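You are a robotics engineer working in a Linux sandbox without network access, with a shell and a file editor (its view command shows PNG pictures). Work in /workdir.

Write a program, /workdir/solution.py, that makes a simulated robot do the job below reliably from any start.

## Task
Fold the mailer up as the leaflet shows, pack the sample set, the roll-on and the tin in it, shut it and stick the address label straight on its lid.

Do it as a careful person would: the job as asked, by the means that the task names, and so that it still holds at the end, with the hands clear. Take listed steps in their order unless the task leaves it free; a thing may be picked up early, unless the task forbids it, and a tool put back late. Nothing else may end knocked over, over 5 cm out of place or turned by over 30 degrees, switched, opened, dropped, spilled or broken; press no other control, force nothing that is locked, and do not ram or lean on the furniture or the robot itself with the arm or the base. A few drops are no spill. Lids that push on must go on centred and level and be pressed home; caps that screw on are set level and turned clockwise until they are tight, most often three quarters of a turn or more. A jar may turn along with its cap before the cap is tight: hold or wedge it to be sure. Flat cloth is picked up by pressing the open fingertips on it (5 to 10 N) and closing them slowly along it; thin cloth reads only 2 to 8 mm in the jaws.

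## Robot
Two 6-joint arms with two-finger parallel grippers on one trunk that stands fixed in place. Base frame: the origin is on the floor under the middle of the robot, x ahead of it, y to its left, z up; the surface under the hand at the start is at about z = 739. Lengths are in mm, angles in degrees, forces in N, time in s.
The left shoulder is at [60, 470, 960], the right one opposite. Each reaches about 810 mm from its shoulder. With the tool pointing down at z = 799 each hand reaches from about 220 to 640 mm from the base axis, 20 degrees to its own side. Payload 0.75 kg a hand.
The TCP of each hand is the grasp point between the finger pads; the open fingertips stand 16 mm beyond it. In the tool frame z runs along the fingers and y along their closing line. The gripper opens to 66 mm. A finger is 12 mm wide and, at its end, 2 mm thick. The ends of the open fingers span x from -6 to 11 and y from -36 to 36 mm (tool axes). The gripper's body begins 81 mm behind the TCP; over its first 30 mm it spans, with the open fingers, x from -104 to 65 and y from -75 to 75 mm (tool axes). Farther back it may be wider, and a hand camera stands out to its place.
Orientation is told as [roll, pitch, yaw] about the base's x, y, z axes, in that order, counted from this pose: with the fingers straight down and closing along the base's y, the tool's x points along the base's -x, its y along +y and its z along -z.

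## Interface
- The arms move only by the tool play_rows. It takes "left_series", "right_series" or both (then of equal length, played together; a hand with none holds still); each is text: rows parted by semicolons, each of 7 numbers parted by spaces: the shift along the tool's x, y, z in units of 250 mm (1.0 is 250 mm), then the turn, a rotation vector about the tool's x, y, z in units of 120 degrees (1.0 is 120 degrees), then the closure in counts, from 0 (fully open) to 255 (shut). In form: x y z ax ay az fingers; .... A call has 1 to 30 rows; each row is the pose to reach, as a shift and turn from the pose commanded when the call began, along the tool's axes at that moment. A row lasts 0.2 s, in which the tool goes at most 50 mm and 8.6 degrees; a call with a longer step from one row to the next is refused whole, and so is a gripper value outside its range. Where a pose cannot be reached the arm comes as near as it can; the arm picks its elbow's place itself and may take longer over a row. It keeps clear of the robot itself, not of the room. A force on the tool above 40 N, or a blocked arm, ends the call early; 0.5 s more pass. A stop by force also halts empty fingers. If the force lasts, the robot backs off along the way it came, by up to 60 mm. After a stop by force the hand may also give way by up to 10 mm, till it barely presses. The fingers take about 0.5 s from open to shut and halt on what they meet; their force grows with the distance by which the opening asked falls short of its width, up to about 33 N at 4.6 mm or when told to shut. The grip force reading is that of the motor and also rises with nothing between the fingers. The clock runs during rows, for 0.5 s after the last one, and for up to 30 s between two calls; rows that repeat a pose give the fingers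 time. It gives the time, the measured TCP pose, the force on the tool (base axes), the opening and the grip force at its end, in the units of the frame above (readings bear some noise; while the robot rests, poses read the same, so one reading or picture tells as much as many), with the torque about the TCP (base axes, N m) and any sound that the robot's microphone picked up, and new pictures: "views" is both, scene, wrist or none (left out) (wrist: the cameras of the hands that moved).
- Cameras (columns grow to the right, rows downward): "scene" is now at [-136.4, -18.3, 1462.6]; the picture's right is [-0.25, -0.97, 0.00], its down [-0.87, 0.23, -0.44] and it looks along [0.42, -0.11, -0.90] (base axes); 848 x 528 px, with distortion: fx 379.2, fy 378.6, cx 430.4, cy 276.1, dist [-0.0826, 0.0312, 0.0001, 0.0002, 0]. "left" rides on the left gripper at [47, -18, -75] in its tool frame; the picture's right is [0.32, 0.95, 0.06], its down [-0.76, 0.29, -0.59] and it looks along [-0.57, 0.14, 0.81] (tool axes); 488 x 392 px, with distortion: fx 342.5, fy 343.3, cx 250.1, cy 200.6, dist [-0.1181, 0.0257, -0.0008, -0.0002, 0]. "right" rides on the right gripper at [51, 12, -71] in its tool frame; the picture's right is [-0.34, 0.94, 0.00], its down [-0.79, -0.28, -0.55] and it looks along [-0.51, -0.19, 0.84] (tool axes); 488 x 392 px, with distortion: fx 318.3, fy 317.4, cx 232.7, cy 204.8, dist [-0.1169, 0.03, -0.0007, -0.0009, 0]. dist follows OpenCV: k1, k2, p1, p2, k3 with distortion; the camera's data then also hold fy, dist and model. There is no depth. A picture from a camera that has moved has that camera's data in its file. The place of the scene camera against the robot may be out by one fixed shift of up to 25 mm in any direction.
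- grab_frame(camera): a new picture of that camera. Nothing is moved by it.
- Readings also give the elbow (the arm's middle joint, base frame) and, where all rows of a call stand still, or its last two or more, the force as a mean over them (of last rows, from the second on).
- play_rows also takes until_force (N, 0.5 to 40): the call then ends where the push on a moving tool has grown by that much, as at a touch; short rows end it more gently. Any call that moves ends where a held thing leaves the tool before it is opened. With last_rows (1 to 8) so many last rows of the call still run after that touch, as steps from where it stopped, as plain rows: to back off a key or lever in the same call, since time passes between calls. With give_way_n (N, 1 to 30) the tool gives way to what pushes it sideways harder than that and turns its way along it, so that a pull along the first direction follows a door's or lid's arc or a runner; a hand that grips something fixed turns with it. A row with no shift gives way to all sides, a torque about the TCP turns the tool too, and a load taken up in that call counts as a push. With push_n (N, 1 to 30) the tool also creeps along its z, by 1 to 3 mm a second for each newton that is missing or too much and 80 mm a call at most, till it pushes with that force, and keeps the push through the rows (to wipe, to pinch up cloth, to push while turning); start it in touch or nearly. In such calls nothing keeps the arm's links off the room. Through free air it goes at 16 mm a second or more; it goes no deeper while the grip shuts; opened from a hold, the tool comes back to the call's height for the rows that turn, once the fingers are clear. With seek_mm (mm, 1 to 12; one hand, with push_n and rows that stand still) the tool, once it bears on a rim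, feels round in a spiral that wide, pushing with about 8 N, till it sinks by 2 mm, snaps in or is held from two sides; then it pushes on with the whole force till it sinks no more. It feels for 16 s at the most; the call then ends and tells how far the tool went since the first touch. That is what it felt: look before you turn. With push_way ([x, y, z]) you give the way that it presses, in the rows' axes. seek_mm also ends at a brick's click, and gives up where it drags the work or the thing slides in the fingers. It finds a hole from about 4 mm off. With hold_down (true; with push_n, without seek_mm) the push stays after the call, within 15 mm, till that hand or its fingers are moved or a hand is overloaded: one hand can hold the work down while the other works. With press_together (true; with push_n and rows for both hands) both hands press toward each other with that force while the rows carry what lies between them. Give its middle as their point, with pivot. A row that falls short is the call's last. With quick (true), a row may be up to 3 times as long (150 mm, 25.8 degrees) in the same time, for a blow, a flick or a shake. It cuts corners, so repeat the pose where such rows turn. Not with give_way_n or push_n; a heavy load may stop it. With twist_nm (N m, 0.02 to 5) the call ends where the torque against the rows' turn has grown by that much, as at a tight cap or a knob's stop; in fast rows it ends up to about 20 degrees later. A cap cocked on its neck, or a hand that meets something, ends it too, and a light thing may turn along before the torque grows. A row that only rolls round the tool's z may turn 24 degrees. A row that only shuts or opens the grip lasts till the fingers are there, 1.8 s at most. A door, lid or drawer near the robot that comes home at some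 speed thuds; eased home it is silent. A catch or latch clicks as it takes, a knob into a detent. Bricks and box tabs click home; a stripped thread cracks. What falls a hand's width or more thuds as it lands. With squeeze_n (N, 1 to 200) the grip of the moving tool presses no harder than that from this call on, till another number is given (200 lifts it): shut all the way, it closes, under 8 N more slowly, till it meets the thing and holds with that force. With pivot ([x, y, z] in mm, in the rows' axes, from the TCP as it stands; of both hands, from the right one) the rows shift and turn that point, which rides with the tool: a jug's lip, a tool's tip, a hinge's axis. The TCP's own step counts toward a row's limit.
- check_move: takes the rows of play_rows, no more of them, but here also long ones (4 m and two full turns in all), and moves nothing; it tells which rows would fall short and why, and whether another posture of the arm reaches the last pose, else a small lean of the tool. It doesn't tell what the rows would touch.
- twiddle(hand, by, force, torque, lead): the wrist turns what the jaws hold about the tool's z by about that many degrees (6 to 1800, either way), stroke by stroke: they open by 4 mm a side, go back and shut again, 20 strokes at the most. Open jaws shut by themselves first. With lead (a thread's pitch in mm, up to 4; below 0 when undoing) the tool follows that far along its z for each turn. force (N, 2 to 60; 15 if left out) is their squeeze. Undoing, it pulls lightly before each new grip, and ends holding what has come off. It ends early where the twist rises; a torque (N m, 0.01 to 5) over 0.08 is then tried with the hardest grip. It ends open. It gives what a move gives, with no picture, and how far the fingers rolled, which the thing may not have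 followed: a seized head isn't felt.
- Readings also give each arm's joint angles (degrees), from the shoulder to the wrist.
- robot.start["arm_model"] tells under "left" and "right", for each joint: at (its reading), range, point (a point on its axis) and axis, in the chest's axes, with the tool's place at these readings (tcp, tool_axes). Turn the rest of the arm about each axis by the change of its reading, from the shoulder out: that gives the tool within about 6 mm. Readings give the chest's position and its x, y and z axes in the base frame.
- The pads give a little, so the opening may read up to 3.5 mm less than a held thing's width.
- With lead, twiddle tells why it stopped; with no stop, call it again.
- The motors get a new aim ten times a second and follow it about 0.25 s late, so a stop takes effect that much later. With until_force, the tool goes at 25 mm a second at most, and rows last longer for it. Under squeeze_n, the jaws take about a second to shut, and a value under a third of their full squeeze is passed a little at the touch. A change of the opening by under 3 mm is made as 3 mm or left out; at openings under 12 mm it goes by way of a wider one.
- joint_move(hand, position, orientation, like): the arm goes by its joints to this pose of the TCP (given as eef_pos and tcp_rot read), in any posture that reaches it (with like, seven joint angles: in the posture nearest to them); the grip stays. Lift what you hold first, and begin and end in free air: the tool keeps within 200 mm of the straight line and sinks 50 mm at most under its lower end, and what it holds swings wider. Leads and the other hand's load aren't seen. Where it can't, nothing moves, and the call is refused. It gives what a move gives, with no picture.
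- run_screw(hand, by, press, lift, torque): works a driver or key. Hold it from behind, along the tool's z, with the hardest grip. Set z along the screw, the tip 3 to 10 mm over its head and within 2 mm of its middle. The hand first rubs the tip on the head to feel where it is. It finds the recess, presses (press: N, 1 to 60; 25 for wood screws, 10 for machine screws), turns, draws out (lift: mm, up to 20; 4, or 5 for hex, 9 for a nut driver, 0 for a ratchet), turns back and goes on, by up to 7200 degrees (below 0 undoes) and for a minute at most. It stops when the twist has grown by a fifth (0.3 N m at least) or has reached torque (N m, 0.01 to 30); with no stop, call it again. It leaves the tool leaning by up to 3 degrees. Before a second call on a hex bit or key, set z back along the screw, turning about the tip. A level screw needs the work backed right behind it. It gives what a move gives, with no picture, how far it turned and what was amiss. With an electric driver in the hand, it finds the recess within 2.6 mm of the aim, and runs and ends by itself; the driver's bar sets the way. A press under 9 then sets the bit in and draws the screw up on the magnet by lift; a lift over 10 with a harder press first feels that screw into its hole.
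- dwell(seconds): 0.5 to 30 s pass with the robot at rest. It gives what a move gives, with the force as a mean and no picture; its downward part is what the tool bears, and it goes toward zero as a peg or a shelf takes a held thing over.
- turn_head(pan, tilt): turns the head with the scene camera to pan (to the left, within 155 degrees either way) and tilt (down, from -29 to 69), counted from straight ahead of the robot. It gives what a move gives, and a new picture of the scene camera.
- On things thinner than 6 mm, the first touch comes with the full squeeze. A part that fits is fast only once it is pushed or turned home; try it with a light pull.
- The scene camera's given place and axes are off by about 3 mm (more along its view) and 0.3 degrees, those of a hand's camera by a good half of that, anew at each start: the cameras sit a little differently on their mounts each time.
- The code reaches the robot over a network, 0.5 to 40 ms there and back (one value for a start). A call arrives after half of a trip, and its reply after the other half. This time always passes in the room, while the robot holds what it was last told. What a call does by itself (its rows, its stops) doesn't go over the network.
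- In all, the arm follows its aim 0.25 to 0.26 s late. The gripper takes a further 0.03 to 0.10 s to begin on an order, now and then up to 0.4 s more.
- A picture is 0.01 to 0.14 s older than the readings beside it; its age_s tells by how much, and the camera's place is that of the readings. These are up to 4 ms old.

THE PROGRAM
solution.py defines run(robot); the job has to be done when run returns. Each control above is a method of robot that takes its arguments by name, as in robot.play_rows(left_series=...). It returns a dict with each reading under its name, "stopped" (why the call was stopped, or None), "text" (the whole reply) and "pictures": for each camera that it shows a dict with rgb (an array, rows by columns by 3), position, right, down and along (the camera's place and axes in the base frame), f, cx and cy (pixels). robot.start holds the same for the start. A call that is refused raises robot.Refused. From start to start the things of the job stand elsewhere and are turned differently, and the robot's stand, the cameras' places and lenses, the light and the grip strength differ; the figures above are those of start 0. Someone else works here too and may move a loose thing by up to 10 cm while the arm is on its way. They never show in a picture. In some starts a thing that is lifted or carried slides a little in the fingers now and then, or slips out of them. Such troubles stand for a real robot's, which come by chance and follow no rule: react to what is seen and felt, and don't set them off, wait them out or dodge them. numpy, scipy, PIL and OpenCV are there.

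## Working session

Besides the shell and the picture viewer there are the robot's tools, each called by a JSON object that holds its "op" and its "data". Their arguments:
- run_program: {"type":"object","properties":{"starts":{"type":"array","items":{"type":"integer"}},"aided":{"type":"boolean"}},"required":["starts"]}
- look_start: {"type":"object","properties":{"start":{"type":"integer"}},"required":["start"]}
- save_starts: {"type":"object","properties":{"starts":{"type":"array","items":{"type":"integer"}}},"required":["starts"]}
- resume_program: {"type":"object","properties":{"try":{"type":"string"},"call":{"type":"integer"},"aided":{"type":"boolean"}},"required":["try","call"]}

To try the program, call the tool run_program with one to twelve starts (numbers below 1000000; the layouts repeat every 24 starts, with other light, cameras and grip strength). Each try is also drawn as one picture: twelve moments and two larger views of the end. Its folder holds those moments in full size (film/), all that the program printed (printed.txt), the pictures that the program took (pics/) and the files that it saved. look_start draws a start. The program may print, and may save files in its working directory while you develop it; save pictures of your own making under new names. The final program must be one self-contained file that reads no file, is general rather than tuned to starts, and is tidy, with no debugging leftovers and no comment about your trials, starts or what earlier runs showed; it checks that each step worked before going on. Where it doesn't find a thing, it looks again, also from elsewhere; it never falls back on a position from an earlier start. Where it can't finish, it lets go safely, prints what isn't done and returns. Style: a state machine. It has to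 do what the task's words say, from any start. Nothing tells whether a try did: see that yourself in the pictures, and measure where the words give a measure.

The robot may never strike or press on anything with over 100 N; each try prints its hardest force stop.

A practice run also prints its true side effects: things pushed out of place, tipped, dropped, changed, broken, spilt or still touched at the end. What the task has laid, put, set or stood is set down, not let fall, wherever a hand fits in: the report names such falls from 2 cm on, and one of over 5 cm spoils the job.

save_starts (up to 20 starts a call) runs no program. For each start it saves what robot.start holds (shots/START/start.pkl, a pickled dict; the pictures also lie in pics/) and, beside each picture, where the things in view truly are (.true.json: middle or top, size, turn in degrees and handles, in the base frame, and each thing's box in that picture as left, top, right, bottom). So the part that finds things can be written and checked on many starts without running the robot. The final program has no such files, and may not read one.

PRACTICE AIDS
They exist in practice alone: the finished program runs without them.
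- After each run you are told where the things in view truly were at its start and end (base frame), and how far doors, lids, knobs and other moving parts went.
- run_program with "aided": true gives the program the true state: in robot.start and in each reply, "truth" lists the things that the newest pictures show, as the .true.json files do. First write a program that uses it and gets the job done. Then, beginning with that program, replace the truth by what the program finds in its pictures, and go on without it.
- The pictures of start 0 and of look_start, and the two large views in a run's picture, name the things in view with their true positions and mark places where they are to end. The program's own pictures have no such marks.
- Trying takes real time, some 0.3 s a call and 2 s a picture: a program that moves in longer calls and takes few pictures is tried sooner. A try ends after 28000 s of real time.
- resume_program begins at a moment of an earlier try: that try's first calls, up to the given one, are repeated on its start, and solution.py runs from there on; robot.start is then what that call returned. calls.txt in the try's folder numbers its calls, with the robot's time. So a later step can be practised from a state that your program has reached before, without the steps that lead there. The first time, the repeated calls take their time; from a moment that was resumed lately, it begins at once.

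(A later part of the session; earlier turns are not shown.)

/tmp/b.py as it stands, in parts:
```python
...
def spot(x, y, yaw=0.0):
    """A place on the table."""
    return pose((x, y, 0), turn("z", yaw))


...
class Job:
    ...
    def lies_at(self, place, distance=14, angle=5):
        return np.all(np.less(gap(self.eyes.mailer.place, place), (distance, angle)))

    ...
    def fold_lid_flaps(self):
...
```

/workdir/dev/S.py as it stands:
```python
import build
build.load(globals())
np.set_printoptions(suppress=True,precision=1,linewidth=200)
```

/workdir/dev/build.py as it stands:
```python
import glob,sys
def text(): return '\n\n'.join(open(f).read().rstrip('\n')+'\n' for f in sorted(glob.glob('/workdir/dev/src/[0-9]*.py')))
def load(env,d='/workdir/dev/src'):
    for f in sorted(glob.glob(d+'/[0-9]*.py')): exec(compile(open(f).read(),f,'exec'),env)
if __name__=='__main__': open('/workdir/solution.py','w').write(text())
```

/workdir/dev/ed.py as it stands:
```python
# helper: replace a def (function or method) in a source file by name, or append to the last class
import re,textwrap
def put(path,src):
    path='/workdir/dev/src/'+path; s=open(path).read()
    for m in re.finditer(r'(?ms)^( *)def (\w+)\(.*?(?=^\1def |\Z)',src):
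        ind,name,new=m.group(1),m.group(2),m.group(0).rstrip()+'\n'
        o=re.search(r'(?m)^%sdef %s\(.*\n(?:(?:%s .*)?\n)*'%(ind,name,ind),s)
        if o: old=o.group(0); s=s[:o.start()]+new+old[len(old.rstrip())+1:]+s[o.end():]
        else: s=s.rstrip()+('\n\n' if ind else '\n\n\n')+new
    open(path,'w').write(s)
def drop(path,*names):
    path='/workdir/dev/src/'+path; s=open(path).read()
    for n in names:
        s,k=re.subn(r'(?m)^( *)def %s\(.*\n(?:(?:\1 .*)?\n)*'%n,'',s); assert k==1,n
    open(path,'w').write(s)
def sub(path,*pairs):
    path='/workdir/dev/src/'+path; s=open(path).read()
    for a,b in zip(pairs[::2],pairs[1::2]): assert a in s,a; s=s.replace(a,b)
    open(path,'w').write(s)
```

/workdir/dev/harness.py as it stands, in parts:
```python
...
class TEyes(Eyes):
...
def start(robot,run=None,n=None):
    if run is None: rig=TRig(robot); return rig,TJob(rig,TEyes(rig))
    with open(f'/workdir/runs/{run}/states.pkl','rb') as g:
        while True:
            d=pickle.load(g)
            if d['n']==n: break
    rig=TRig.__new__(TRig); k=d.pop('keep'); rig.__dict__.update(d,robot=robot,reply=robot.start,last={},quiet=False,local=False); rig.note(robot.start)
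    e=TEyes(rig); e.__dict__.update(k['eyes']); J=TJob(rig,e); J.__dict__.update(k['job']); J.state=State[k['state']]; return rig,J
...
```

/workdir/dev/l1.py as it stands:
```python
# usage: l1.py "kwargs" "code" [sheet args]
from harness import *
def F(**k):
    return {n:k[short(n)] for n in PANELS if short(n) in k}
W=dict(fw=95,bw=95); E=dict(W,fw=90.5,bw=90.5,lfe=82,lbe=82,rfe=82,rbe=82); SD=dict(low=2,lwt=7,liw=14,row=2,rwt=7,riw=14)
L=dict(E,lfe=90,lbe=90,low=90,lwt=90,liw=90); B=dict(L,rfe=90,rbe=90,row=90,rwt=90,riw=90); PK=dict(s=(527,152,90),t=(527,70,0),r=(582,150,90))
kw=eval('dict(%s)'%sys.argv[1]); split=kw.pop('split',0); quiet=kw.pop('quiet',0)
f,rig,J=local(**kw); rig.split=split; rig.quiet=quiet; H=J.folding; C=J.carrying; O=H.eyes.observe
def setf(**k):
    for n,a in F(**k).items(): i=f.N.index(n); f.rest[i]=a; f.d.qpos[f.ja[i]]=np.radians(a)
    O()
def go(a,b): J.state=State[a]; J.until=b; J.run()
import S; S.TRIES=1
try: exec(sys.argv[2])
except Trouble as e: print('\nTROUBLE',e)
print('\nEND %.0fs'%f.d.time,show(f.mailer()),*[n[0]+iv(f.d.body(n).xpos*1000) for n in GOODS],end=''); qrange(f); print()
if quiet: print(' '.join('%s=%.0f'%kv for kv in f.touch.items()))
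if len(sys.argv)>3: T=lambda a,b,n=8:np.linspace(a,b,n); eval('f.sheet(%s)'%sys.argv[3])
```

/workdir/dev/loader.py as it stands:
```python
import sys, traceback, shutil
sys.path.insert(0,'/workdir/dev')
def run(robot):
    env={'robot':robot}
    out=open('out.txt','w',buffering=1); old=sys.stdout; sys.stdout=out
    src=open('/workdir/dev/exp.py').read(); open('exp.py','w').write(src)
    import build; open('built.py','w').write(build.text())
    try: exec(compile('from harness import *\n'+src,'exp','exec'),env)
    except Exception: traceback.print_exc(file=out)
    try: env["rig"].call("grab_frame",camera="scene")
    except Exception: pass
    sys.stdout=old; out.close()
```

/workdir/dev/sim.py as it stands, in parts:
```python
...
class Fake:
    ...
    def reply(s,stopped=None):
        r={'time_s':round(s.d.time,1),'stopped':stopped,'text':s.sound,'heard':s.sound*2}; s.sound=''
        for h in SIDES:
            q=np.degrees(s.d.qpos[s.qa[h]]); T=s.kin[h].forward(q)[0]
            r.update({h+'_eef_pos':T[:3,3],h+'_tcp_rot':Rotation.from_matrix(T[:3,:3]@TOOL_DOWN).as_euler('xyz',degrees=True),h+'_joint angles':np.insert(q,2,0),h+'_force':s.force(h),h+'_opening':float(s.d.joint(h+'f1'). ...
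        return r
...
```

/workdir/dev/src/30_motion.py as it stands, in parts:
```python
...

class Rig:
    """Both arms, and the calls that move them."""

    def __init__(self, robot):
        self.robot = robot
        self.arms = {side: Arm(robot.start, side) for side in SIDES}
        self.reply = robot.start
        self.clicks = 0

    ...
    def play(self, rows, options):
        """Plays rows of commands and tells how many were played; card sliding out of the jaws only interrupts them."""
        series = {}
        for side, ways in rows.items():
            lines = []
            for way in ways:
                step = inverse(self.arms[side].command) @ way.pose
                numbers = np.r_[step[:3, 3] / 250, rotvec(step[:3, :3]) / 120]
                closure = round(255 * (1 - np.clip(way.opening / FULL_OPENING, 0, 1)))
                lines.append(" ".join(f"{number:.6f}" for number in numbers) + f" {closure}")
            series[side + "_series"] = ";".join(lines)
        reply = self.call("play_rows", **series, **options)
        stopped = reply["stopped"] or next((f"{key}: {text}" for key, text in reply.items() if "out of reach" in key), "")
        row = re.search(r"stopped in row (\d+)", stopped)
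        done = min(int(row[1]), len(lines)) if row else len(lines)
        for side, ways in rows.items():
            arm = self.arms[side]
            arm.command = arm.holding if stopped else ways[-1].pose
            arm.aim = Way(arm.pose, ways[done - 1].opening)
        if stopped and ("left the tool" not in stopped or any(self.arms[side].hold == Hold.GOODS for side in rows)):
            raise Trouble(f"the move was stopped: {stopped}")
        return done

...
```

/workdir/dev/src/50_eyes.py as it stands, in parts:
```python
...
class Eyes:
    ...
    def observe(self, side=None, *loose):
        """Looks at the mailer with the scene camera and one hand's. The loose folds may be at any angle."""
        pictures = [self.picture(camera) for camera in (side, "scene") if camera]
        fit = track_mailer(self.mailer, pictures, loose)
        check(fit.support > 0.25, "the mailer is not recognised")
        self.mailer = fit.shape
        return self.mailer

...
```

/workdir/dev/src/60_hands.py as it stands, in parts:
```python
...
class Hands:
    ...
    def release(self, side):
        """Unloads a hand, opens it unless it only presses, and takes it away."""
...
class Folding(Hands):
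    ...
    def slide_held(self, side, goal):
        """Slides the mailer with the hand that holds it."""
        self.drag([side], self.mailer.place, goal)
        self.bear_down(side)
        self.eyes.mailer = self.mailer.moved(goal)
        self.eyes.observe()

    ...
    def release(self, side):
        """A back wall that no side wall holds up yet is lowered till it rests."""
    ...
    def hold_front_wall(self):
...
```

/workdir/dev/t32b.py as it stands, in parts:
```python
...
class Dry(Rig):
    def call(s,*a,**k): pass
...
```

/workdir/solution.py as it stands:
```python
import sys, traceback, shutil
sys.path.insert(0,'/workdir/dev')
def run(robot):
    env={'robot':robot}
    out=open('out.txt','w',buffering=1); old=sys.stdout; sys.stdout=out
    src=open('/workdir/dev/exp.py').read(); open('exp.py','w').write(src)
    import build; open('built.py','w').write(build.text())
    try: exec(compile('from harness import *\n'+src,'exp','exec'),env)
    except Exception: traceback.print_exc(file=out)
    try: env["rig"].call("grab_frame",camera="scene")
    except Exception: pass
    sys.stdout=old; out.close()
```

```bash
cd /workdir/dev; cat > e_.py <<'EOF'
from ed import *
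sub('30_motion.py','''reply["stopped"] or next((f"{key}: {text}" for key, text in reply.items() if "out of reach" in key), "")''','''reply["stopped"] or shortfall(reply)''',
'''class Rig:''','''def shortfall(reply):
    """What a reply tells of rows that were out of reach by more than a little."""
    text = " ".join(f"{key}: {value}" for key, value in reply.items() if "out of reach" in key)
    misses = np.array(re.findall(r"short by ([\\d.]+) mm and ([\\d.]+) degrees", text), float)
    return "" if misses.size and np.all(misses < (6, 3)) else text


class Rig:''')
sub('80_job.py','''LEFT_SIDE_PLACE = spot(385, -10)
PACKING_PLACE = spot(372, -6)''','''LEFT_SIDE_PLACE = spot(385, -10)
PACKING_PLACE = spot(379, -7)''','''        if not self.lies_at(PACKING_PLACE, 20):
            self.folding.slide_held("right", PACKING_PLACE)
        return State.PACK

''','''        return State.PACK

    def put_in_place(self, distance, angle):
        """Slides the open mailer back within reach of both hands if it has strayed too far."""
        self.eyes.observe()
        if not self.lies_at(PACKING_PLACE, distance, angle):
            self.folding.release("left")
            self.hold_front_wall()
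            self.folding.slide_held("right", PACKING_PLACE)

''','''        self.folding.release("right")
        self.eyes.observe()
        if not self.lies_at(PACKING_PLACE, 35, 12):
            self.hold_front_wall()
            self.folding.slide_held("right", PACKING_PLACE)
            return State.PACK
''','''        self.put_in_place(18, 7)
        self.folding.release("right")
''','''    def fold_lid_flaps(self):
''','''    def fold_lid_flaps(self):
        self.put_in_place(14, 5)
''')
EOF
python3 e_.py; python3 l1.py "k=8,place=(379,-7,0),folds=F(**B,llw=90,rlw=90,tf=56),items=PK,split=3" "J.eyes.goods={}; go('SHUT','PEEL_LABEL')" | cut -c1-170 | tail -22; cp loader.py ../solution.py; cat exp.py
```

```text
  6 11s tuck_in:467 (393 -4 y1) | L.f+:lwt=3  q 11,-5,123,-134,-62,78
  7 13s tuck_in:467  |   [R lag 0,0,0 F 0,0,0 o44]
  8 14s tuck_in:468  |   [R lag 0,0,-1 F 0,0,0 o44]
  9 16s tuck_in:469 (398 -1 y1) lid:28 tf:69 llw:91 | L.f+:lwt=3 R.f+:tf=2 L.f+:llw=0  [R lag -1,1,2 F 0,-1,1 o47]
  10 18s tuck_in:469 (403 1 y2) bw:88 lid:56 tf:74 llw:94 | L.f+:llw=1 R.f-:lid=2  [R lag -4,2,0 F -1,-1,1 o49]
  11 19s tuck_in:469 (408 4 y5) bw:87 lid:65 llw:98 | L.f+:llw=1 R.f-:lid=4  [R lag -5,3,0 F -1,1,1 o47]
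  12 20s tuck_in:469 lid:73 tf:73 llw:102 | L.f+:llw=4 L.f+:lwt=3 R.f-:lid=6  [R lag -4,3,1 F -1,-1,2 o52]
  13 21s tuck_in:469 bw:88 lid:75 tf:70 llw:104 | R.f-:lid=4  [R lag 0,2,3 F -1,-1,3 o62]
  14 22s tuck_in:469 bw:89 tf:56 llw:105 | L.f+:llw=5  [R lag 3,0,3 F 1,1,2 o66]
  15 23s release:103 (411 3 y3) bw:91 lid:74 llw:96 | L.f+:lwt=5  [L lag 2,1,0 F 0,1,-1 o30]
  16 25s release:106 (409 2 y3) lid:75 llw:90 | L.f+:llw=3 R.f-:lid=3  [L lag 0,0,0 F 0,0,0 o30]
  17 26s release:106  | R.f-:lid=1  [L lag 0,0,0 F 0,0,0 o30]
  18 28s press_lid:475 (408 3 y3) lid:81 | R.f-:lid=1  [R lag 0,1,1 F 1,0,1 o66]
  19 29s press_lid:475 (408 4 y4) lid:87 tf:45 | R.f-:lid=17  [R lag 3,0,4 F 4,1,13 o66]
  20 37s press_lid:476 (410 4 y4) tf:40 |  
  21 38s press_lid:478 (403 0 y1) lid:51 tf:55 | R.f+:tf=0  [R lag 0,0,1 F 0,0,0 o66]
  22 40s press_lid:478  |   [R lag 0,0,0 F 0,0,0 o66]SHUT: the lid stands at 51 degrees
#! recover#! recoverNot done: shutting the lid, sticking the label on

END 40s (403 0 y1) fw:91 bw:91 lid:51 tf:55 low:90 lwt:90 liw:90 lfe:90 lbe:90 llw:90 row:90 rwt:90 riw:90 rfe:90 rbe:90 rlw:90 s527,152,0 r582,150,0 t527,70,0
 left [  15.   -8.   95.    0.   30. -102.] [ 43.  26. 126.  55.  80.  40.] min|j5| 30.0
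 right [  11.  -15.   74. -143.  -66.   21.] [ 52.  28. 134.   0.  80. 111.] min|j5| 11.0
import S; S.TRIES=3; TEyes.cheat=False
rig,J=start(robot); J.run()
```

```bash
cd /workdir/dev; python3 l1.py "k=8,place=(379,-7,0),folds=F(**B,llw=90,rlw=90,tf=56),items=PK,split=3" "a=f.m.joint('floor').dofadr[0]; f.m.dof_damping[a:a+2]=3000; f.m.dof_damping[a+5]=30; J.eyes.goods={}; go('SHUT','PEEL_LABEL')" | cut -c1-170 | tail -22 | head -19
```

```text
  6 11s tuck_in:467 (383 -8 y-2 t2) | L.f+:lwt=4  q 11,-5,123,-134,-62,78
  7 13s tuck_in:467 (384 -8 y-2 t2) |   [R lag 0,0,0 F 0,0,0 o44]
  8 14s tuck_in:468 (385 -8 y-2 t3) |   [R lag 0,0,-1 F 0,0,0 o44]
  9 16s tuck_in:469 (386 -8 y-2 t3) bw:90 lid:32 tf:73 | R.f+:tf=2  [R lag -2,1,2 F -1,-1,2 o47]
  10 18s tuck_in:469 (388 -8 y-3 t4) bw:87 lid:61 tf:85 llw:94 | L.f-:llw=1  [R lag -5,2,-1 F -2,-1,1 o49]
  11 19s tuck_in:469 (389 -7 y-3 t3) lid:69 tf:92 llw:95 | R.f+:tf=12 R.f-:lid=10  [R lag -9,2,-2 F -3,-1,1 o47]
  12 20s tuck_in:469 (391 -7 y-2 t3) lid:77 tf:82 llw:97 | L.f-:llw=2 R.f-:lid=7  [R lag -9,3,-1 F -3,-4,6 o53]
  13 21s tuck_in:469 (392 -7 y-2 t3) bw:88 lid:79 tf:80 llw:96 | R.f+:tf=6  [R lag -4,1,-1 F -2,-2,2 o62]
  14 22s tuck_in:469 (393 -7 y-2 t4) bw:91 lid:75 tf:60 llw:94 | R.f+:tf=2 L.f+:low=8  [R lag -1,0,0 F 0,0,1 o66]
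  15 23s release:103 (393 -7 y-2) lid:73 tf:59 llw:91 | L.f-:llw=1 L.f-:lwt=8 R.f+:tf=1 R.f-:lid=1  [L lag 1,1,0 F 0,0,0 o30]
  16 25s release:106 lid:74 llw:90 |   [L lag 0,0,0 F 0,0,0 o30]
  17 26s release:106  | R.f+:tf=0 R.f-:lid=1  [L lag 0,0,0 F 0,0,0 o30]
  18 28s press_lid:475 lid:81 tf:56 | R.f-:lid=1  [R lag 0,1,1 F 0,-1,1 o66]
  19 29s press_lid:475 (393 -6 y-2) lid:87 tf:43 | R.f-:lid=25 R.f+:tf=1  [R lag 3,0,3 F -5,-7,21 o66]
  20 37s press_lid:476 (393 -5 y-2) | R.f+:tf=1 
  21 38s press_lid:478 (393 -6 y-2) lid:50 tf:56 | R.f+:tf=0  [R lag 0,0,1 F 0,0,0 o66]
  22 40s press_lid:478  |   [R lag 0,0,0 F 0,0,0 o66]SHUT: the lid stands at 50 degrees
#! recover#! recoverNot done: shutting the lid, sticking the label on
```

```bash
cd /workdir/dev; cat > exp.py <<'EOF'
import S; S.TRIES=1; TEyes.cheat=False
rig,J=start(robot,'059_start1',578); J.state=State.SHUT
ti=J.folding.tuck_in
def fine():
    rig.split=2; rig.after=lambda s:rig.call('grab_frame',camera='scene'); ti(); rig.split=0
J.folding.tuck_in=fine
J.run()
EOF
```

```text
(no output)
```

{"op": "resume_program", "data": {"try": "059_start1", "call": 578, "aided": true}}

```text
start 1: the program ran to its end; ended at 1030 s after 36 calls; force stops 1, the hardest at 45 N; side effects: none; picture: runs/060_start1/film.png
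truly, at the start (base frame, mm): mailer middle [313.0, -30.0, 736.0], turned -92.0 degrees; sample set middle [516.0, 222.0, 742.0], turned 88.0 degrees; mailer inside top [317.0, -30.0, 737.0], turned -92.0 degrees; roll-on middle [388.0, 293.0, 743.0], turned -89.0 degrees; tin middle [230.0, 226.0, 742.0], turned -37.0 degrees; address label middle [429.0, -353.0, 809.0], turned -64.0 degrees; mailer front wall middle [219.0, -27.0, 736.0], turned to 0.0 degrees (shut 90.0, open 0.0); mailer right outer wall middle [308.0, -164.0, 736.0], turned to -0.0 degrees (shut 90.0, open 0.0); mailer right front ear middle [215.0, -148.0, 736.0], turned to -0.0 degrees (shut 90.0, open 0.0); mailer right wall top middle [307.0, -203.0, 736.0], turned to 0.0 degrees (shut 90.0, open 0.0); mailer back wall middle [407.0, -33.0, 736.0], turned to -0.0 degrees (shut 90.0, open 0.0); mailer right back ear middle [402.0, -155.0, 736.0], turned to 0.0 degrees (shut 90.0, open 0.0); mailer left inner wall middle [320.0, 181.0, 736.0], turned to 0.0 degrees (shut 90.0, open 0.0); mailer left wall top middle [319.0, 143.0, 736.0], turned to 0.0 degrees (shut 90.0, open 0.0); mailer right inner wall middle [305.0, -241.0, 736.0], turned to 0.0 degrees (shut 90.0, open 0.0); mailer left front ear middle [224.0, 94.0, 736.0], turned to -0.0 degrees (shut 90.0, open 0.0)
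truly, at the end (base frame, mm): mailer middle [279.0, -83.0, 736.0], turned -112.0 degrees; sample set middle [314.0, -29.0, 745.0], turned -16.0 degrees; mailer inside top [282.0, -84.0, 737.0], turned -112.0 degrees; roll-on middle [330.0, 24.0, 746.0], turned 172.0 degrees; tin middle [231.0, 223.0, 742.0], turned -38.0 degrees; address label middle [429.0, -353.0, 809.0], turned -64.0 degrees; mailer right lid wing middle [267.0, -201.0, 859.0], turned to -0.4 degrees (shut 90.0, open 0.0); label feeder middle [468.0, -335.0, 772.0], turned -64.0 degrees; mailer left lid wing middle [354.0, 9.0, 859.0], turned to -1.1 degrees (shut 90.0, open 0.0); mailer left inner wall middle [359.0, 112.0, 736.0], turned to 0.2 degrees (shut 90.0, open 0.0); mailer right wall top middle [242.0, -171.0, 807.0], turned to 85.5 degrees (shut 90.0, open 0.0); mailer right back ear middle [272.0, -183.0, 769.0], turned to 89.5 degrees (shut 90.0, open 0.0); mailer tuck flap middle [283.0, -84.0, 943.0], turned to -12.1 degrees (shut 90.0, open 0.0); mailer lid middle [310.0, -96.0, 859.0], turned to 23.1 degrees (shut 90.0, open 0.0); mailer left wall top middle [345.0, 77.0, 736.0], turned to 0.2 degrees (shut 90.0, open 0.0); mailer left front ear middle [265.0, 54.0, 770.0], turned to -10.5 degrees (shut 90.0, open 0.0)
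truly, parts that move: mailer front wall turns from 90 (shut) to 0 (open) degrees: 0 at the start, 0 to 147.1 on the way, 88.1 at the end; mailer right outer wall turns from 90 (shut) to 0 (open) degrees: -0 at the start, -0.1 to 90.3 on the way, 89.6 at the end; mailer right front ear turns from 90 (shut) to 0 (open) degrees: -0 at the start, -25.1 to 141.2 on the way, 89.5 at the end; mailer right wall top turns from 90 (shut) to 0 (open) degrees: 0 at the start, 0 to 98.6 on the way, 85.5 at the end; mailer back wall turns from 90 (shut) to 0 (open) degrees: -0 at the start, -0 to 91.1 on the way, 90.9 at the end; mailer right back ear turns from 90 (shut) to 0 (open) degrees: 0 at the start, 0 to 149.3 on the way, 89.5 at the end; mailer left inner wall turns from 90 (shut) to 0 (open) degrees: 0 at the start, 0 to 0.2 on the way, 0.2 at the end; mailer left wall top turns from 90 (shut) to 0 (open) degrees: 0 at the start, 0 to 0.6 on the way, 0.2 at the end
```

```bash
cd /workdir/dev; cut -c1-200 ../runs/060*/out.txt | head -70
```

```text
## 578 0s SHUT 
# 579 shut:228 (384 -72 y26) lid:-2 tf:57 low:0 lwt:-0 liw:0 lfe:-10 lbe:14 llw:-1 ERR 0,-1,-1 low+90 lwt+84 liw+96 lfe+100 lbe+76 llw+94
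  580 992s tuck_in:467 (384 -72 y26) fw:88 bw:88 lid:-2 tf:-11 lfe:-10 lbe:14 llw:-1 row:90 rwt:86 riw:98 rfe:90 rbe:90 rlw:86 samp(368,-11,10 y34 t0) roll(339,36,12 y-143 t0) tin(228,221,8 y-38 t0) a
  581 994s tuck_in:467 rlw:-1 [R lag -3,1,1 F -10,-3,-3 o0]
# 584 tuck_in:467 (384 -72 y26) tf:-11 low:0 lwt:-0 liw:0 lfe:-10 lbe:14 llw:-1 rlw:-1 ERR 0,-1,0 low+90 lwt+84 liw+96 lfe+100 lbe+76 llw+94 rlw+87
  585 998s tuck_in:468 lid:2 [R lag -1,0,4 F 8,5,1 o0]
  586 1000s tuck_in:469 (340 -96 y5) bw:91 lid:7 tf:-8 samp(345,-33,10 y12 t0) roll(336,23,12 y-164 t0) [R lag 2,0,3 F 8,3,0 o36]
  588 1002s tuck_in:469 (317 -105 y-6) lid:13 tf:-17 samp(334,-44,10 y2 t0) roll(335,13,12 y-175 t0) [R lag 3,1,19 F 4,0,12 o46]
  590 1003s tuck_in:469 (306 -100 y-10) lid:10 tf:-12 samp(328,-41,10 y-2 t0) roll(333,16,10 y-179 t0) [R lag 1,-2,-1 F 3,0,3 o46]
  592 1004s tuck_in:469 (307 -96 y-11) samp(329,-38,10 y-3 t0) roll(334,20,12 y-180 t0) [R lag 2,1,9 F -2,-5,15 o46]
  594 1005s tuck_in:469 (310 -93 y-10 t11) bw:89 lid:33 low:2 rlw:1 samp(333,-35,20 y-2 t11) roll(338,22,22 y-179 t11) [R lag 4,3,13 F 1,0,15 o45]
  596 1006s tuck_in:469 (309 -93 y-11) lid:26 low:0 rlw:0 samp(332,-35,10 y-5 t0) roll(337,19,12 y-176 t0) [R lag 1,0,0 F 1,0,2 o49]
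  598 1007s tuck_in:469 (306 -93 y-12) bw:90 samp(331,-35,10 y-5 t0) roll(337,19,12 y-177 t0) [R lag 2,1,1 F 3,1,4 o55]
  600 1008s tuck_in:469 (291 -93 y-17) bw:91 lid:25 samp(321,-37,10 y-10 t0) roll(332,17,12 y178 t0) [R lag 1,0,0 F 6,3,-2 o66]
  602 1009s tuck_in:469 (290 -93 y-17) samp(320,-36,10 y-11 t0) roll(332,18,12 y177 t0) [R lag 1,0,2 F 2,0,4 o66]
  604 1010s release:103 (289 -92 y-17) roll(331,18,12 y177 t0) [L lag -1,1,-1 F 4,-3,-2 o31]
  605 1012s release:106 (289 -92 y-18) riw:94 samp(319,-36,10 y-11 t0) [L lag 0,1,1 F 4,-3,-1 o31]
  606 1013s release:106  [L lag -1,1,0 F 0,0,-3 o31]
  607 1014s press_lid:475 (277 -85 y-22) lid:23 samp(311,-31,10 y-16 t0) roll(327,22,12 y172 t0) [R lag -2,-4,-7 F 3,0,3 o66]
  608 1023s press_lid:476 (276 -85 y-22)
  609 1024s press_lid:478  [R lag 1,2,1 F 0,0,-4 o66]
# 612 press_lid:478 (276 -85 y-22) lid:23 tf:-12 low:0 lbe:14 llw:-1 riw:94 rlw:-0 ERR 67,2,-1 lid+46 tf+93 low+90 lbe+76 llw+91 riw+10 rlw+90
  613 1030s press_lid:478  [R lag 0,0,0 F 0,0,-4 o66]SHUT: the lid stands at 69 degrees
#! recover#! recoverNot done: shutting the lid, sticking the label on
```

```bash
cd /workdir/dev; cat > exp.py <<'EOF'
import S; S.TRIES=3; TEyes.cheat=False
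rig,J=start(robot)
ti=J.folding.tuck_in
def fine():
    rig.split=3
    try: ti()
    finally: rig.split=0
J.folding.tuck_in=fine
J.run(); print('\nEND',J.state)
EOF
```

```text
(no output)
```

{"op": "run_program", "data": {"starts": [1,2,3,6], "aided": true}}

```text
start 1: the program ran to its end; ended at 1080 s after 660 calls; force stops 0; side effects: none; picture: runs/061_start1/film.png
truly, at the start (base frame, mm): mailer middle [313.0, -30.0, 736.0], turned -92.0 degrees; sample set middle [516.0, 222.0, 742.0], turned 88.0 degrees; mailer inside top [317.0, -30.0, 737.0], turned -92.0 degrees; roll-on middle [388.0, 293.0, 743.0], turned -89.0 degrees; tin middle [230.0, 226.0, 742.0], turned -37.0 degrees; address label middle [429.0, -353.0, 809.0], turned -64.0 degrees; mailer front wall middle [219.0, -27.0, 736.0], turned to 0.0 degrees (shut 90.0, open 0.0); mailer right outer wall middle [308.0, -164.0, 736.0], turned to -0.0 degrees (shut 90.0, open 0.0); mailer right front ear middle [215.0, -148.0, 736.0], turned to -0.0 degrees (shut 90.0, open 0.0); mailer right wall top middle [307.0, -203.0, 736.0], turned to 0.0 degrees (shut 90.0, open 0.0); mailer back wall middle [407.0, -33.0, 736.0], turned to -0.0 degrees (shut 90.0, open 0.0); mailer right back ear middle [402.0, -155.0, 736.0], turned to 0.0 degrees (shut 90.0, open 0.0); mailer left inner wall middle [320.0, 181.0, 736.0], turned to 0.0 degrees (shut 90.0, open 0.0); mailer left wall top middle [319.0, 143.0, 736.0], turned to 0.0 degrees (shut 90.0, open 0.0); mailer right inner wall middle [305.0, -241.0, 736.0], turned to 0.0 degrees (shut 90.0, open 0.0); mailer left front ear middle [224.0, 94.0, 736.0], turned to -0.0 degrees (shut 90.0, open 0.0)
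truly, at the end (base frame, mm): address label middle [378.0, -22.0, 806.0], turned -91.0 degrees; label feeder middle [468.0, -335.0, 772.0], turned -64.0 degrees; mailer left wall top middle [375.0, 87.0, 807.0], turned to 80.5 degrees (shut 90.0, open 0.0); mailer right wall top middle [373.0, -103.0, 807.0], turned to 82.3 degrees (shut 90.0, open 0.0); mailer left outer wall middle [375.0, 90.0, 771.0], turned to 89.7 degrees (shut 90.0, open 0.0); mailer right outer wall middle [373.0, -107.0, 771.0], turned to 89.7 degrees (shut 90.0, open 0.0); mailer left inner wall middle [375.0, 83.0, 773.0], turned to 98.9 degrees (shut 90.0, open 0.0); mailer right inner wall middle [373.0, -100.0, 773.0], turned to 97.1 degrees (shut 90.0, open 0.0); mailer lid middle [374.0, -8.0, 804.0], turned to 91.3 degrees (shut 90.0, open 0.0); mailer front wall middle [315.0, -8.0, 771.0], turned to 89.3 degrees (shut 90.0, open 0.0); mailer tuck flap middle [318.0, -8.0, 770.0], turned to 88.4 degrees (shut 90.0, open 0.0); mailer back wall middle [432.0, -9.0, 771.0], turned to 91.0 degrees (shut 90.0, open 0.0); face cloth middle [365.0, -628.0, 760.0], its own corners [[338.0, -570.0, 739.0], [398.0, -667.0, 741.0], [431.0, -731.0, 739.0], [403.0, -582.0, 770.0]], 23% lying open
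truly, parts that move: mailer front wall turns from 90 (shut) to 0 (open) degrees: 0 at the start, 0 to 147.8 on the way, 89.3 at the end; mailer right outer wall turns from 90 (shut) to 0 (open) degrees: -0 at the start, -0.1 to 90 on the way, 89.7 at the end; mailer right front ear turns from 90 (shut) to 0 (open) degrees: -0 at the start, -27.3 to 145.6 on the way, 89.5 at the end; mailer right wall top turns from 90 (shut) to 0 (open) degrees: 0 at the start, 0 to 92.8 on the way, 82.3 at the end; mailer back wall turns from 90 (shut) to 0 (open) degrees: -0 at the start, -0 to 91.4 on the way, 91 at the end; mailer right back ear turns from 90 (shut) to 0 (open) degrees: 0 at the start, 0 to 149.6 on the way, 89.5 at the end; mailer left inner wall turns from 90 (shut) to 0 (open) degrees: 0 at the start, 0 to 110 on the way, 98.9 at the end; mailer left wall top turns from 90 (shut) to 0 (open) degrees: 0 at the start, 0 to 91.9 on the way, 80.5 at the end

start 2: the program ran to its end; ended at 1139 s after 667 calls; force stops 0; side effects: none; picture: runs/061_start2/film.png
truly, at the start (base frame, mm): mailer middle [315.0, -145.0, 733.0], turned -105.0 degrees; sample set middle [534.0, 1.0, 740.0], turned -124.0 degrees; mailer inside top [319.0, -146.0, 735.0], turned -105.0 degrees; roll-on middle [581.0, 124.0, 740.0], turned -154.0 degrees; tin middle [327.0, 152.0, 739.0], turned 53.0 degrees; address label middle [487.0, -443.0, 807.0], turned -127.0 degrees; mailer left inner wall middle [369.0, 59.0, 733.0], turned to 0.0 degrees (shut 90.0, open 0.0); mailer right back ear middle [374.0, -286.0, 733.0], turned to 0.0 degrees (shut 90.0, open 0.0); mailer left wall top middle [360.0, 22.0, 733.0], turned to -0.0 degrees (shut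 90.0, open 0.0); mailer right lid wing middle [467.0, -303.0, 733.0], turned to 0.0 degrees (shut 90.0, open 0.0); mailer back wall middle [406.0, -169.0, 733.0], turned to -0.0 degrees (shut 90.0, open 0.0); mailer left outer wall middle [349.0, -15.0, 733.0], turned to 0.0 degrees (shut 90.0, open 0.0); mailer lid middle [496.0, -193.0, 733.0], turned to 0.0 degrees (shut 90.0, open 0.0); mailer left front ear middle [256.0, -4.0, 733.0], turned to 0.0 degrees (shut 90.0, open 0.0); mailer right outer wall middle [280.0, -274.0, 733.0], turned to 0.0 degrees (shut 90.0, open 0.0); mailer right wall top middle [270.0, -312.0, 733.0], turned to -0.0 degrees (shut 90.0, open 0.0)
truly, at the end (base frame, mm): address label middle [379.0, -29.0, 804.0], turned -90.0 degrees; mailer left wall top middle [378.0, 81.0, 805.0], turned to 80.6 degrees (shut 90.0, open 0.0); mailer right wall top middle [376.0, -109.0, 805.0], turned to 80.0 degrees (shut 90.0, open 0.0); mailer left outer wall middle [378.0, 85.0, 769.0], turned to 89.7 degrees (shut 90.0, open 0.0); mailer right outer wall middle [376.0, -112.0, 769.0], turned to 89.7 degrees (shut 90.0, open 0.0); mailer left inner wall middle [378.0, 78.0, 770.0], turned to 98.8 degrees (shut 90.0, open 0.0); mailer right inner wall middle [376.0, -105.0, 771.0], turned to 99.4 degrees (shut 90.0, open 0.0); label feeder middle [522.0, -469.0, 769.0], turned -127.0 degrees; mailer lid middle [377.0, -14.0, 802.0], turned to 91.2 degrees (shut 90.0, open 0.0); mailer front wall middle [318.0, -13.0, 769.0], turned to 89.3 degrees (shut 90.0, open 0.0); mailer tuck flap middle [321.0, -13.0, 768.0], turned to 88.4 degrees (shut 90.0, open 0.0); mailer back wall middle [435.0, -14.0, 769.0], turned to 91.1 degrees (shut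 90.0, open 0.0)
truly, parts that move: mailer left inner wall turns from 90 (shut) to 0 (open) degrees: 0 at the start, 0 to 110.6 on the way, 98.8 at the end; mailer right back ear turns from 90 (shut) to 0 (open) degrees: 0 at the start, 0 to 148.5 on the way, 89.5 at the end; mailer left wall top turns from 90 (shut) to 0 (open) degrees: -0 at the start, -0 to 91.1 on the way, 80.6 at the end; mailer right lid wing turns from 90 (shut) to 0 (open) degrees: 0 at the start, -0.4 to 156 on the way, 92.8 at the end; mailer back wall turns from 90 (shut) to 0 (open) degrees: -0 at the start, -0 to 91.3 on the way, 91.1 at the end; mailer left outer wall turns from 90 (shut) to 0 (open) degrees: 0 at the start, 0 to 90.3 on the way, 89.7 at the end; mailer lid turns from 90 (shut) to 0 (open) degrees: 0 at the start, -1.8 to 91.3 on the way, 91.2 at the end; mailer left front ear turns from 90 (shut) to 0 (open) degrees: 0 at the start, -23.5 to 140.7 on the way, 89.5 at the end

start 3: the program ran to its end; ended at 1103 s after 664 calls; force stops 0; side effects: none; picture: runs/061_start3/film.png
truly, at the start (base frame, mm): mailer middle [299.0, -94.0, 739.0], turned -110.0 degrees; sample set middle [258.0, 148.0, 745.0], turned -150.0 degrees; mailer inside top [303.0, -95.0, 740.0], turned -110.0 degrees; roll-on middle [559.0, 128.0, 745.0], turned 41.0 degrees; tin middle [407.0, 166.0, 745.0], turned 37.0 degrees; address label middle [394.0, -421.0, 812.0], turned -113.0 degrees; mailer right back ear middle [345.0, -240.0, 739.0], turned to 0.0 degrees (shut 90.0, open 0.0); mailer back wall middle [388.0, -126.0, 739.0], turned to -0.0 degrees (shut 90.0, open 0.0); mailer right lid wing middle [437.0, -264.0, 739.0], turned to 0.0 degrees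 (shut 90.0, open 0.0); mailer right outer wall middle [253.0, -220.0, 739.0], turned to -0.0 degrees (shut 90.0, open 0.0); mailer right wall top middle [240.0, -257.0, 739.0], turned to 0.0 degrees (shut 90.0, open 0.0); mailer lid middle [475.0, -158.0, 739.0], turned to -0.0 degrees (shut 90.0, open 0.0); mailer right inner wall middle [227.0, -293.0, 739.0], turned to 0.0 degrees (shut 90.0, open 0.0); mailer left inner wall middle [371.0, 105.0, 739.0], turned to 0.0 degrees (shut 90.0, open 0.0); mailer left wall top middle [358.0, 69.0, 739.0], turned to 0.0 degrees (shut 90.0, open 0.0); mailer left outer wall middle [344.0, 32.0, 739.0], turned to -0.0 degrees (shut 90.0, open 0.0)
truly, at the end (base frame, mm): address label middle [387.0, -35.0, 809.0], turned -91.0 degrees; mailer right wall top middle [382.0, -114.0, 810.0], turned to 80.3 degrees (shut 90.0, open 0.0); mailer left wall top middle [387.0, 76.0, 810.0], turned to 81.5 degrees (shut 90.0, open 0.0); label feeder middle [433.0, -438.0, 775.0], turned -113.0 degrees; mailer right outer wall middle [382.0, -117.0, 774.0], turned to 89.7 degrees (shut 90.0, open 0.0); mailer left outer wall middle [387.0, 80.0, 774.0], turned to 89.7 degrees (shut 90.0, open 0.0); mailer right inner wall middle [382.0, -110.0, 776.0], turned to 99.1 degrees (shut 90.0, open 0.0); mailer left inner wall middle [387.0, 73.0, 776.0], turned to 97.8 degrees (shut 90.0, open 0.0); mailer lid middle [385.0, -19.0, 807.0], turned to 91.2 degrees (shut 90.0, open 0.0); mailer front wall middle [325.0, -17.0, 774.0], turned to 89.3 degrees (shut 90.0, open 0.0); mailer tuck flap middle [328.0, -17.0, 773.0], turned to 88.4 degrees (shut 90.0, open 0.0); mailer back wall middle [443.0, -20.0, 774.0], turned to 91.1 degrees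 (shut 90.0, open 0.0); mailer leaflet middle [734.0, -119.0, 870.0], turned -93.0 degrees
truly, parts that move: mailer right back ear turns from 90 (shut) to 0 (open) degrees: 0 at the start, 0 to 147.5 on the way, 89.5 at the end; mailer back wall turns from 90 (shut) to 0 (open) degrees: -0 at the start, -0 to 91.3 on the way, 91.1 at the end; mailer right lid wing turns from 90 (shut) to 0 (open) degrees: 0 at the start, 0 to 154.1 on the way, 90.2 at the end; mailer right outer wall turns from 90 (shut) to 0 (open) degrees: -0 at the start, -0 to 90.3 on the way, 89.7 at the end; mailer right wall top turns from 90 (shut) to 0 (open) degrees: 0 at the start, 0 to 89.5 on the way, 80.3 at the end; mailer lid turns from 90 (shut) to 0 (open) degrees: -0 at the start, -1.2 to 91.3 on the way, 91.2 at the end; mailer right inner wall turns from 90 (shut) to 0 (open) degrees: 0 at the start, 0 to 110.9 on the way, 99.1 at the end; mailer left inner wall turns from 90 (shut) to 0 (open) degrees: 0 at the start, 0 to 110.5 on the way, 97.8 at the end

start 6: the program ran to its end; ended at 1119 s after 669 calls; force stops 0; side effects: none; picture: runs/061_start6/film.png
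truly, at the start (base frame, mm): mailer middle [319.0, -123.0, 739.0], turned -93.0 degrees; sample set middle [458.0, 139.0, 745.0], turned 5.0 degrees; mailer inside top [323.0, -123.0, 740.0], turned -93.0 degrees; roll-on middle [575.0, 141.0, 745.0], turned -42.0 degrees; tin middle [327.0, 273.0, 745.0], turned 152.0 degrees; address label middle [470.0, -358.0, 813.0], turned -128.0 degrees; mailer left inner wall middle [331.0, 88.0, 739.0], turned to 0.0 degrees (shut 90.0, open 0.0); mailer right back ear middle [405.0, -249.0, 739.0], turned to 0.0 degrees (shut 90.0, open 0.0); mailer right outer wall middle [311.0, -256.0, 739.0], turned to -0.0 degrees (shut 90.0, open 0.0); mailer left wall top middle [329.0, 50.0, 739.0], turned to 0.0 degrees (shut 90.0, open 0.0); mailer back wall middle [413.0, -128.0, 739.0], turned to -0.0 degrees (shut 90.0, open 0.0); mailer right wall top middle [309.0, -295.0, 739.0], turned to 0.0 degrees (shut 90.0, open 0.0); mailer right inner wall middle [307.0, -333.0, 739.0], turned to 0.0 degrees (shut 90.0, open 0.0); mailer left outer wall middle [326.0, 11.0, 739.0], turned to -0.0 degrees (shut 90.0, open 0.0); mailer right lid wing middle [500.0, -246.0, 739.0], turned to 0.0 degrees (shut 90.0, open 0.0); mailer right front ear middle [219.0, -239.0, 739.0], turned to -0.0 degrees (shut 90.0, open 0.0)
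truly, at the end (base frame, mm): address label middle [369.0, -16.0, 809.0], turned -89.0 degrees; mailer right wall top middle [367.0, -96.0, 810.0], turned to 88.5 degrees (shut 90.0, open 0.0); mailer left wall top middle [365.0, 94.0, 810.0], turned to 81.6 degrees (shut 90.0, open 0.0); mailer right outer wall middle [367.0, -99.0, 775.0], turned to 89.6 degrees (shut 90.0, open 0.0); mailer left outer wall middle [365.0, 98.0, 775.0], turned to 89.7 degrees (shut 90.0, open 0.0); mailer right inner wall middle [367.0, -92.0, 775.0], turned to 90.9 degrees (shut 90.0, open 0.0); label feeder middle [504.0, -384.0, 775.0], turned -128.0 degrees; mailer left inner wall middle [365.0, 91.0, 776.0], turned to 97.8 degrees (shut 90.0, open 0.0); mailer lid middle [366.0, -1.0, 807.0], turned to 91.3 degrees (shut 90.0, open 0.0); mailer front wall middle [306.0, -1.0, 774.0], turned to 89.3 degrees (shut 90.0, open 0.0); mailer tuck flap middle [309.0, -1.0, 773.0], turned to 88.4 degrees (shut 90.0, open 0.0); mailer back wall middle [424.0, 0.0, 774.0], turned to 91.0 degrees (shut 90.0, open 0.0); face cloth middle [320.0, -663.0, 763.0], its own corners [[297.0, -603.0, 742.0], [349.0, -705.0, 745.0], [376.0, -771.0, 742.0], [361.0, -621.0, 774.0]], 23% lying open
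truly, parts that move: mailer left inner wall turns from 90 (shut) to 0 (open) degrees: 0 at the start, 0 to 109.7 on the way, 97.8 at the end; mailer right back ear turns from 90 (shut) to 0 (open) degrees: 0 at the start, 0 to 146.8 on the way, 89.5 at the end; mailer right outer wall turns from 90 (shut) to 0 (open) degrees: -0 at the start, -0.1 to 90.3 on the way, 89.6 at the end; mailer left wall top turns from 90 (shut) to 0 (open) degrees: 0 at the start, 0 to 92.2 on the way, 81.6 at the end; mailer back wall turns from 90 (shut) to 0 (open) degrees: -0 at the start, -0 to 91.6 on the way, 91 at the end; mailer right wall top turns from 90 (shut) to 0 (open) degrees: 0 at the start, 0 to 94.7 on the way, 88.5 at the end; mailer right inner wall turns from 90 (shut) to 0 (open) degrees: 0 at the start, 0 to 111.9 on the way, 90.9 at the end; mailer left outer wall turns from 90 (shut) to 0 (open) degrees: -0 at the start, -0 to 90 on the way, 89.7 at the end
```

```bash
cd /workdir/dev; ./ov ../runs/061*/out.txt
```

```text
== ../runs/061_start1/out.txt
0 MEASURE;83 SURVEY;88 LAY_OUT;111 LAY_OUT;134 LAY_OUT;143 LAY_OUT;145 START_BACK_WALL;191 MOVE_UP;208 START_FRONT_WALL;229 FOLD_FRONT_WALL;252 FOLD_RIGHT_EARS;302 ROLL_RIGHT_SIDE;339 FOLD_LEFT_EARS;375 ROLL_LEFT_SIDE;410 PACK;PACK: the move was stopped: stopped in row 2 (left hand): the held thing left the tool; the commanded pose is now the measured one;428 PACK;458 PACK;488 PACK;516 FOLD_LID_FLAPS;599 SHUT;622 PEEL_LABEL;632 STICK_LABEL;647 SMOOTH_LABEL;END State.DONE;
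== ../runs/061_start2/out.txt
0 MEASURE;75 SURVEY;80 LAY_OUT;103 LAY_OUT;133 LAY_OUT;156 LAY_OUT;165 LAY_OUT;167 START_BACK_WALL;213 MOVE_UP;230 START_FRONT_WALL;251 FOLD_FRONT_WALL;274 FOLD_RIGHT_EARS;324 ROLL_RIGHT_SIDE;361 FOLD_LEFT_EARS;397 ROLL_LEFT_SIDE;432 PACK;465 PACK;495 PACK;523 FOLD_LID_FLAPS;606 SHUT;629 PEEL_LABEL;639 STICK_LABEL;654 SMOOTH_LABEL;END State.DONE;
== ../runs/061_start3/out.txt
0 MEASURE;79 SURVEY;84 LAY_OUT;107 LAY_OUT;130 LAY_OUT;153 LAY_OUT;162 LAY_OUT;164 START_BACK_WALL;210 MOVE_UP;227 START_FRONT_WALL;248 FOLD_FRONT_WALL;271 FOLD_RIGHT_EARS;321 ROLL_RIGHT_SIDE;358 FOLD_LEFT_EARS;394 ROLL_LEFT_SIDE;431 PACK;464 PACK;494 PACK;522 FOLD_LID_FLAPS;602 SHUT;625 PEEL_LABEL;635 STICK_LABEL;650 SMOOTH_LABEL;END State.DONE;
== ../runs/061_start6/out.txt
0 MEASURE;77 SURVEY;82 LAY_OUT;105 LAY_OUT;128 LAY_OUT;137 LAY_OUT;139 START_BACK_WALL;185 MOVE_UP;195 START_FRONT_WALL;216 FOLD_FRONT_WALL;239 FOLD_RIGHT_EARS;289 ROLL_RIGHT_SIDE;ROLL_RIGHT_SIDE: the right tabs have not clicked in;334 ROLL_RIGHT_SIDE;363 FOLD_LEFT_EARS;399 ROLL_LEFT_SIDE;434 PACK;470 PACK;500 PACK;528 FOLD_LID_FLAPS;608 SHUT;631 PEEL_LABEL;641 STICK_LABEL;656 SMOOTH_LABEL;END State.DONE;
```

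```bash
cd /workdir/dev; ./show 061_start1 417 434 170; echo; ./show 061_start6 304 358 150 | grep -v "^#"; echo; ./show 061_start1 609 620 130
```

```text
  417 704s come_over:106  [L lag 0,1,-1 F -3,4,1 o66]
# 419_left tin (229 224 y0) ERR 2,1,0
  420 706s pick_up:162  [L lag -1,2,-2 F 2,-1,1 o66]
  421 707s pick_up:163  [L lag -3,3,-2 F -1,2,2 o66]
  422 708s pick_up:165  [L lag 0,0,-2 F -2,3,1 o54]
  423 709s pick_up:166 
  424 711s carry:176 tin(229,232,8 y-38 t0) (left tool) [L lag 0,0,0 F -1,1,1 o37]
  425 713s carry:180  [L lag 0,0,0 F -1,1,1 o13]PACK: the move was stopped: stopped in row 2 (left hand): the held thing left the tool; the commanded pose is now the meas
#! recover
  426 714s release:103  [L lag 0,-1,0 F 0,-1,0 o29]
  427 715s release:106  [L lag -1,2,-1 F 4,-3,-1 o29]
  428 717s release:106  [L lag 1,2,-2 F -5,2,-1 o29]
## 428 717s PACK 
# 429 put_in_place:191 (385 -18 y1)  ERR 0,0,0 
# 430_scene sample set (532 309 y-55) ERR 2,-1,-1
# 430_scene roll-on (551 178 y-55) ERR 3,-1,-1
# 430_scene tin (232 233 y0) ERR 3,1,0
  431 719s come_over:105  q 28,20,87,14,101,26
  432 721s come_over:106  [L lag -1,0,-1 F -3,4,1 o66]
# 434_left tin (231 233 y0) ERR 2,1,0

  305 477s roll_side:405 row:50 [R lag -2,1,1 F -4,-2,3 o0]
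  306 483s roll_side:406 row:84 rwt:59 riw:59 rfe:92 rbe:89 [R lag 1,3,0 F 7,0,20 o57]
  307 491s roll_side:407 (401 45 y1) lbe:9 row:85 rwt:70 riw:57 rfe:89
  308 494s roll_side:408 fw:85 low:0 row:88 rwt:69 riw:85 [R lag -6,1,-5 F 1,2,-5 o24]
  309 496s drag:126 (385 -14 y1) lbe:8 rwt:65 riw:86 [L lag 1,0,-2 F -4,3,8 o2] [R lag -3,-3,-4 F 2,4,0 o24]
  310 496s bear_down:304  [L lag 0,0,0 F 1,-1,16 o2]
  311 499s roll_side:413 (384 -14 y0) bw:89 lbe:10 row:90 rwt:78 riw:91 rfe:90 rbe:90 [R lag -5,0,-6 F -6,-6,4 o15]
  313 501s latch_side:424 (385 -14 y1) row:88 rwt:72 riw:84 rbe:89 [R lag 0,0,0 F -6,-6,3 o38]
  314 503s latch_side:425 (385 -13 y0) bw:88 row:90 rwt:69 riw:111 rbe:90 [R lag 1,1,-3 F 6,8,-2 o8]
  315 507s latch_side:426 
  316 509s latch_side:427 (386 -14 y1) bw:89 lbe:9 rwt:65 riw:106 [R lag 1,2,1 F 0,2,-5 o16]
  317 510s latch_side:429 rwt:68 riw:112 [R lag 1,0,2 F 4,5,0 o8]
  318 511s latch_side:431 rwt:72 riw:108 [R lag 0,0,-2 F 2,3,19 o9]
  319 512s latch_side:431 rwt:73 riw:107 [R lag 0,0,-6 F 4,6,20 o9]
  320 513s latch_side:435 riw:106 [R lag 1,2,2 F 1,0,-3 o16]
  321 515s latch_side:429 bw:88 rwt:74 [R lag -1,0,0 F 6,6,0 o9]
  322 516s latch_side:431 bw:89 [R lag 0,0,-3 F 2,5,17 o9]
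  323 516s latch_side:431 rwt:75 riw:105 [R lag -1,0,-9 F 5,9,18 o9]
  324 518s latch_side:435 rwt:74 [R lag 0,2,0 F 0,-1,-2 o16]
  325 519s latch_side:429 riw:106 [R lag -2,0,0 F 6,6,0 o9]
  326 520s latch_side:431 rwt:76 riw:104 [R lag -1,0,-7 F 4,6,13 o10]
  327 520s latch_side:431 rwt:78 riw:102 [R lag -4,0,-15 F 6,10,13 o9]
  328 522s latch_side:435 rwt:77 [R lag 0,1,0 F 0,-1,-3 o16]
  329 523s latch_side:436 (387 -13 y1) lbe:10 rwt:76 riw:103 [R lag 0,1,0 F 1,1,-2 o25]
  330 524s latch_side:439  [R lag -2,2,0 F 4,5,-1 o25]
  334 528s latch_side:439  [R lag 0,-1,0 F 4,3,0 o25]ROLL_RIGHT_SIDE: the right tabs have not clicked in
  336 533s roll_side:405  [R lag 1,-1,0 F -3,-1,3 o0]
  337 538s roll_side:406 fw:88 rwt:86 riw:94 {'heard': 'click, click'} [R lag -4,4,-3 F 4,0,21 o58]
  338 547s roll_side:407 rwt:91 riw:89
  339 550s roll_side:408 (387 -14 y1) lbe:9 rwt:95 riw:85 (left tool) [R lag -5,2,-5 F 1,1,-1 o23]
  340 553s roll_side:413 (387 -15 y2) bw:90 lbe:8 riw:86 (left tool) [R lag -5,-2,-9 F -1,0,1 o8]
  342 556s latch_side:424 (391 -14 y2) low:1 rwt:93 [R lag 0,1,-2 F -4,-6,3 o38]
  343 559s latch_side:425 (389 -16 y2) riw:88 [R lag -2,0,-3 F 6,7,-1 o8]
  344 563s latch_side:426 
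  345 564s latch_side:427 rwt:92 [R lag 0,0,-1 F 0,0,-3 o16]
  346 566s latch_side:429 riw:89 [R lag 0,0,-1 F 6,7,0 o9]
  347 567s latch_side:431 (388 -17 y2) [R lag -1,-1,-2 F 3,6,20 o9]
  348 568s latch_side:431 (387 -17 y2) lbe:7 riw:88 [R lag -2,-1,-11 F 7,10,18 o9]
  349 569s latch_side:435 (387 -18 y2) lbe:8 rwt:91 riw:89 [R lag -1,1,0 F 1,0,-3 o16]
  350 570s latch_side:429 (386 -18 y2) low:0 riw:90 [R lag -5,-2,-2 F 0,1,0 o9]
  351 571s latch_side:431  [R lag 0,0,-3 F 0,3,20 o9]
  352 572s latch_side:431  [R lag -1,0,-9 F 5,7,20 o9]
  353 574s latch_side:435 rwt:90 [R lag 0,1,0 F -1,-1,-3 o16]
  354 575s latch_side:429 (388 -17 y2) [R lag -1,-1,-2 F 6,7,-1 o9]
  355 576s latch_side:431  [R lag -1,0,-8 F 3,7,13 o10]
  356 577s latch_side:431 (385 -20 y2) lbe:6 [R lag -5,-3,-17 F 4,9,13 o9]
  357 578s latch_side:435 (387 -18 y2) lbe:7 riw:89 [R lag 1,2,3 F 0,0,-3 o16]
  358 579s latch_side:436 lbe:8 rwt:89 riw:91 [R lag -1,0,1 F 0,0,-4 o25]

  609 1006s tuck_in:469 lid:53 tf:112 samp(382,-57,10 y3 t0) roll(377,-4,12 y1 t0) tin(379,47,10 y145 t0) [R lag -6,4,4 F -2,0,6 o
  610 1008s tuck_in:469 lid:62 llw:94 [R lag -6,5,5 F -3,-1,7 o51]
  611 1009s tuck_in:469 lid:65 tf:105 llw:95 [R lag -2,5,6 F 0,2,6 o60]
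  612 1010s tuck_in:469 (377 -8 y0) fw:89 lid:66 llw:94 samp(380,-58,10 y2 t0) roll(376,-5,12 y0 t0) tin(378,46,10 y144 t0) [R lag
  613 1011s release:103 llw:98 [L lag 2,-1,2 F 0,0,-4 o30]
  614 1013s release:106 (376 -8 y0) bw:91 lid:67 samp(379,-59,10 y2 t0) roll(375,-5,12 y0 t0) [L lag 2,0,2 F 4,-3,-2 o30]
  615 1014s release:106  [L lag 2,0,3 F -1,0,-3 o30]
  616 1016s press_lid:475 (374 -9 y-1) lid:91 tf:88 samp(377,-59,10 y2 t0) roll(374,-6,12 y-1 t0) tin(377,46,10 y143 t0) [R lag 2,
  617 1024s press_lid:476 
  618 1026s press_lid:478 (373 -10 y-1) samp(376,-61,10 y2 t0) roll(372,-7,12 y-1 t0) tin(375,44,10 y143 t0) [R lag 0,1,3 F 1,-1,-
```

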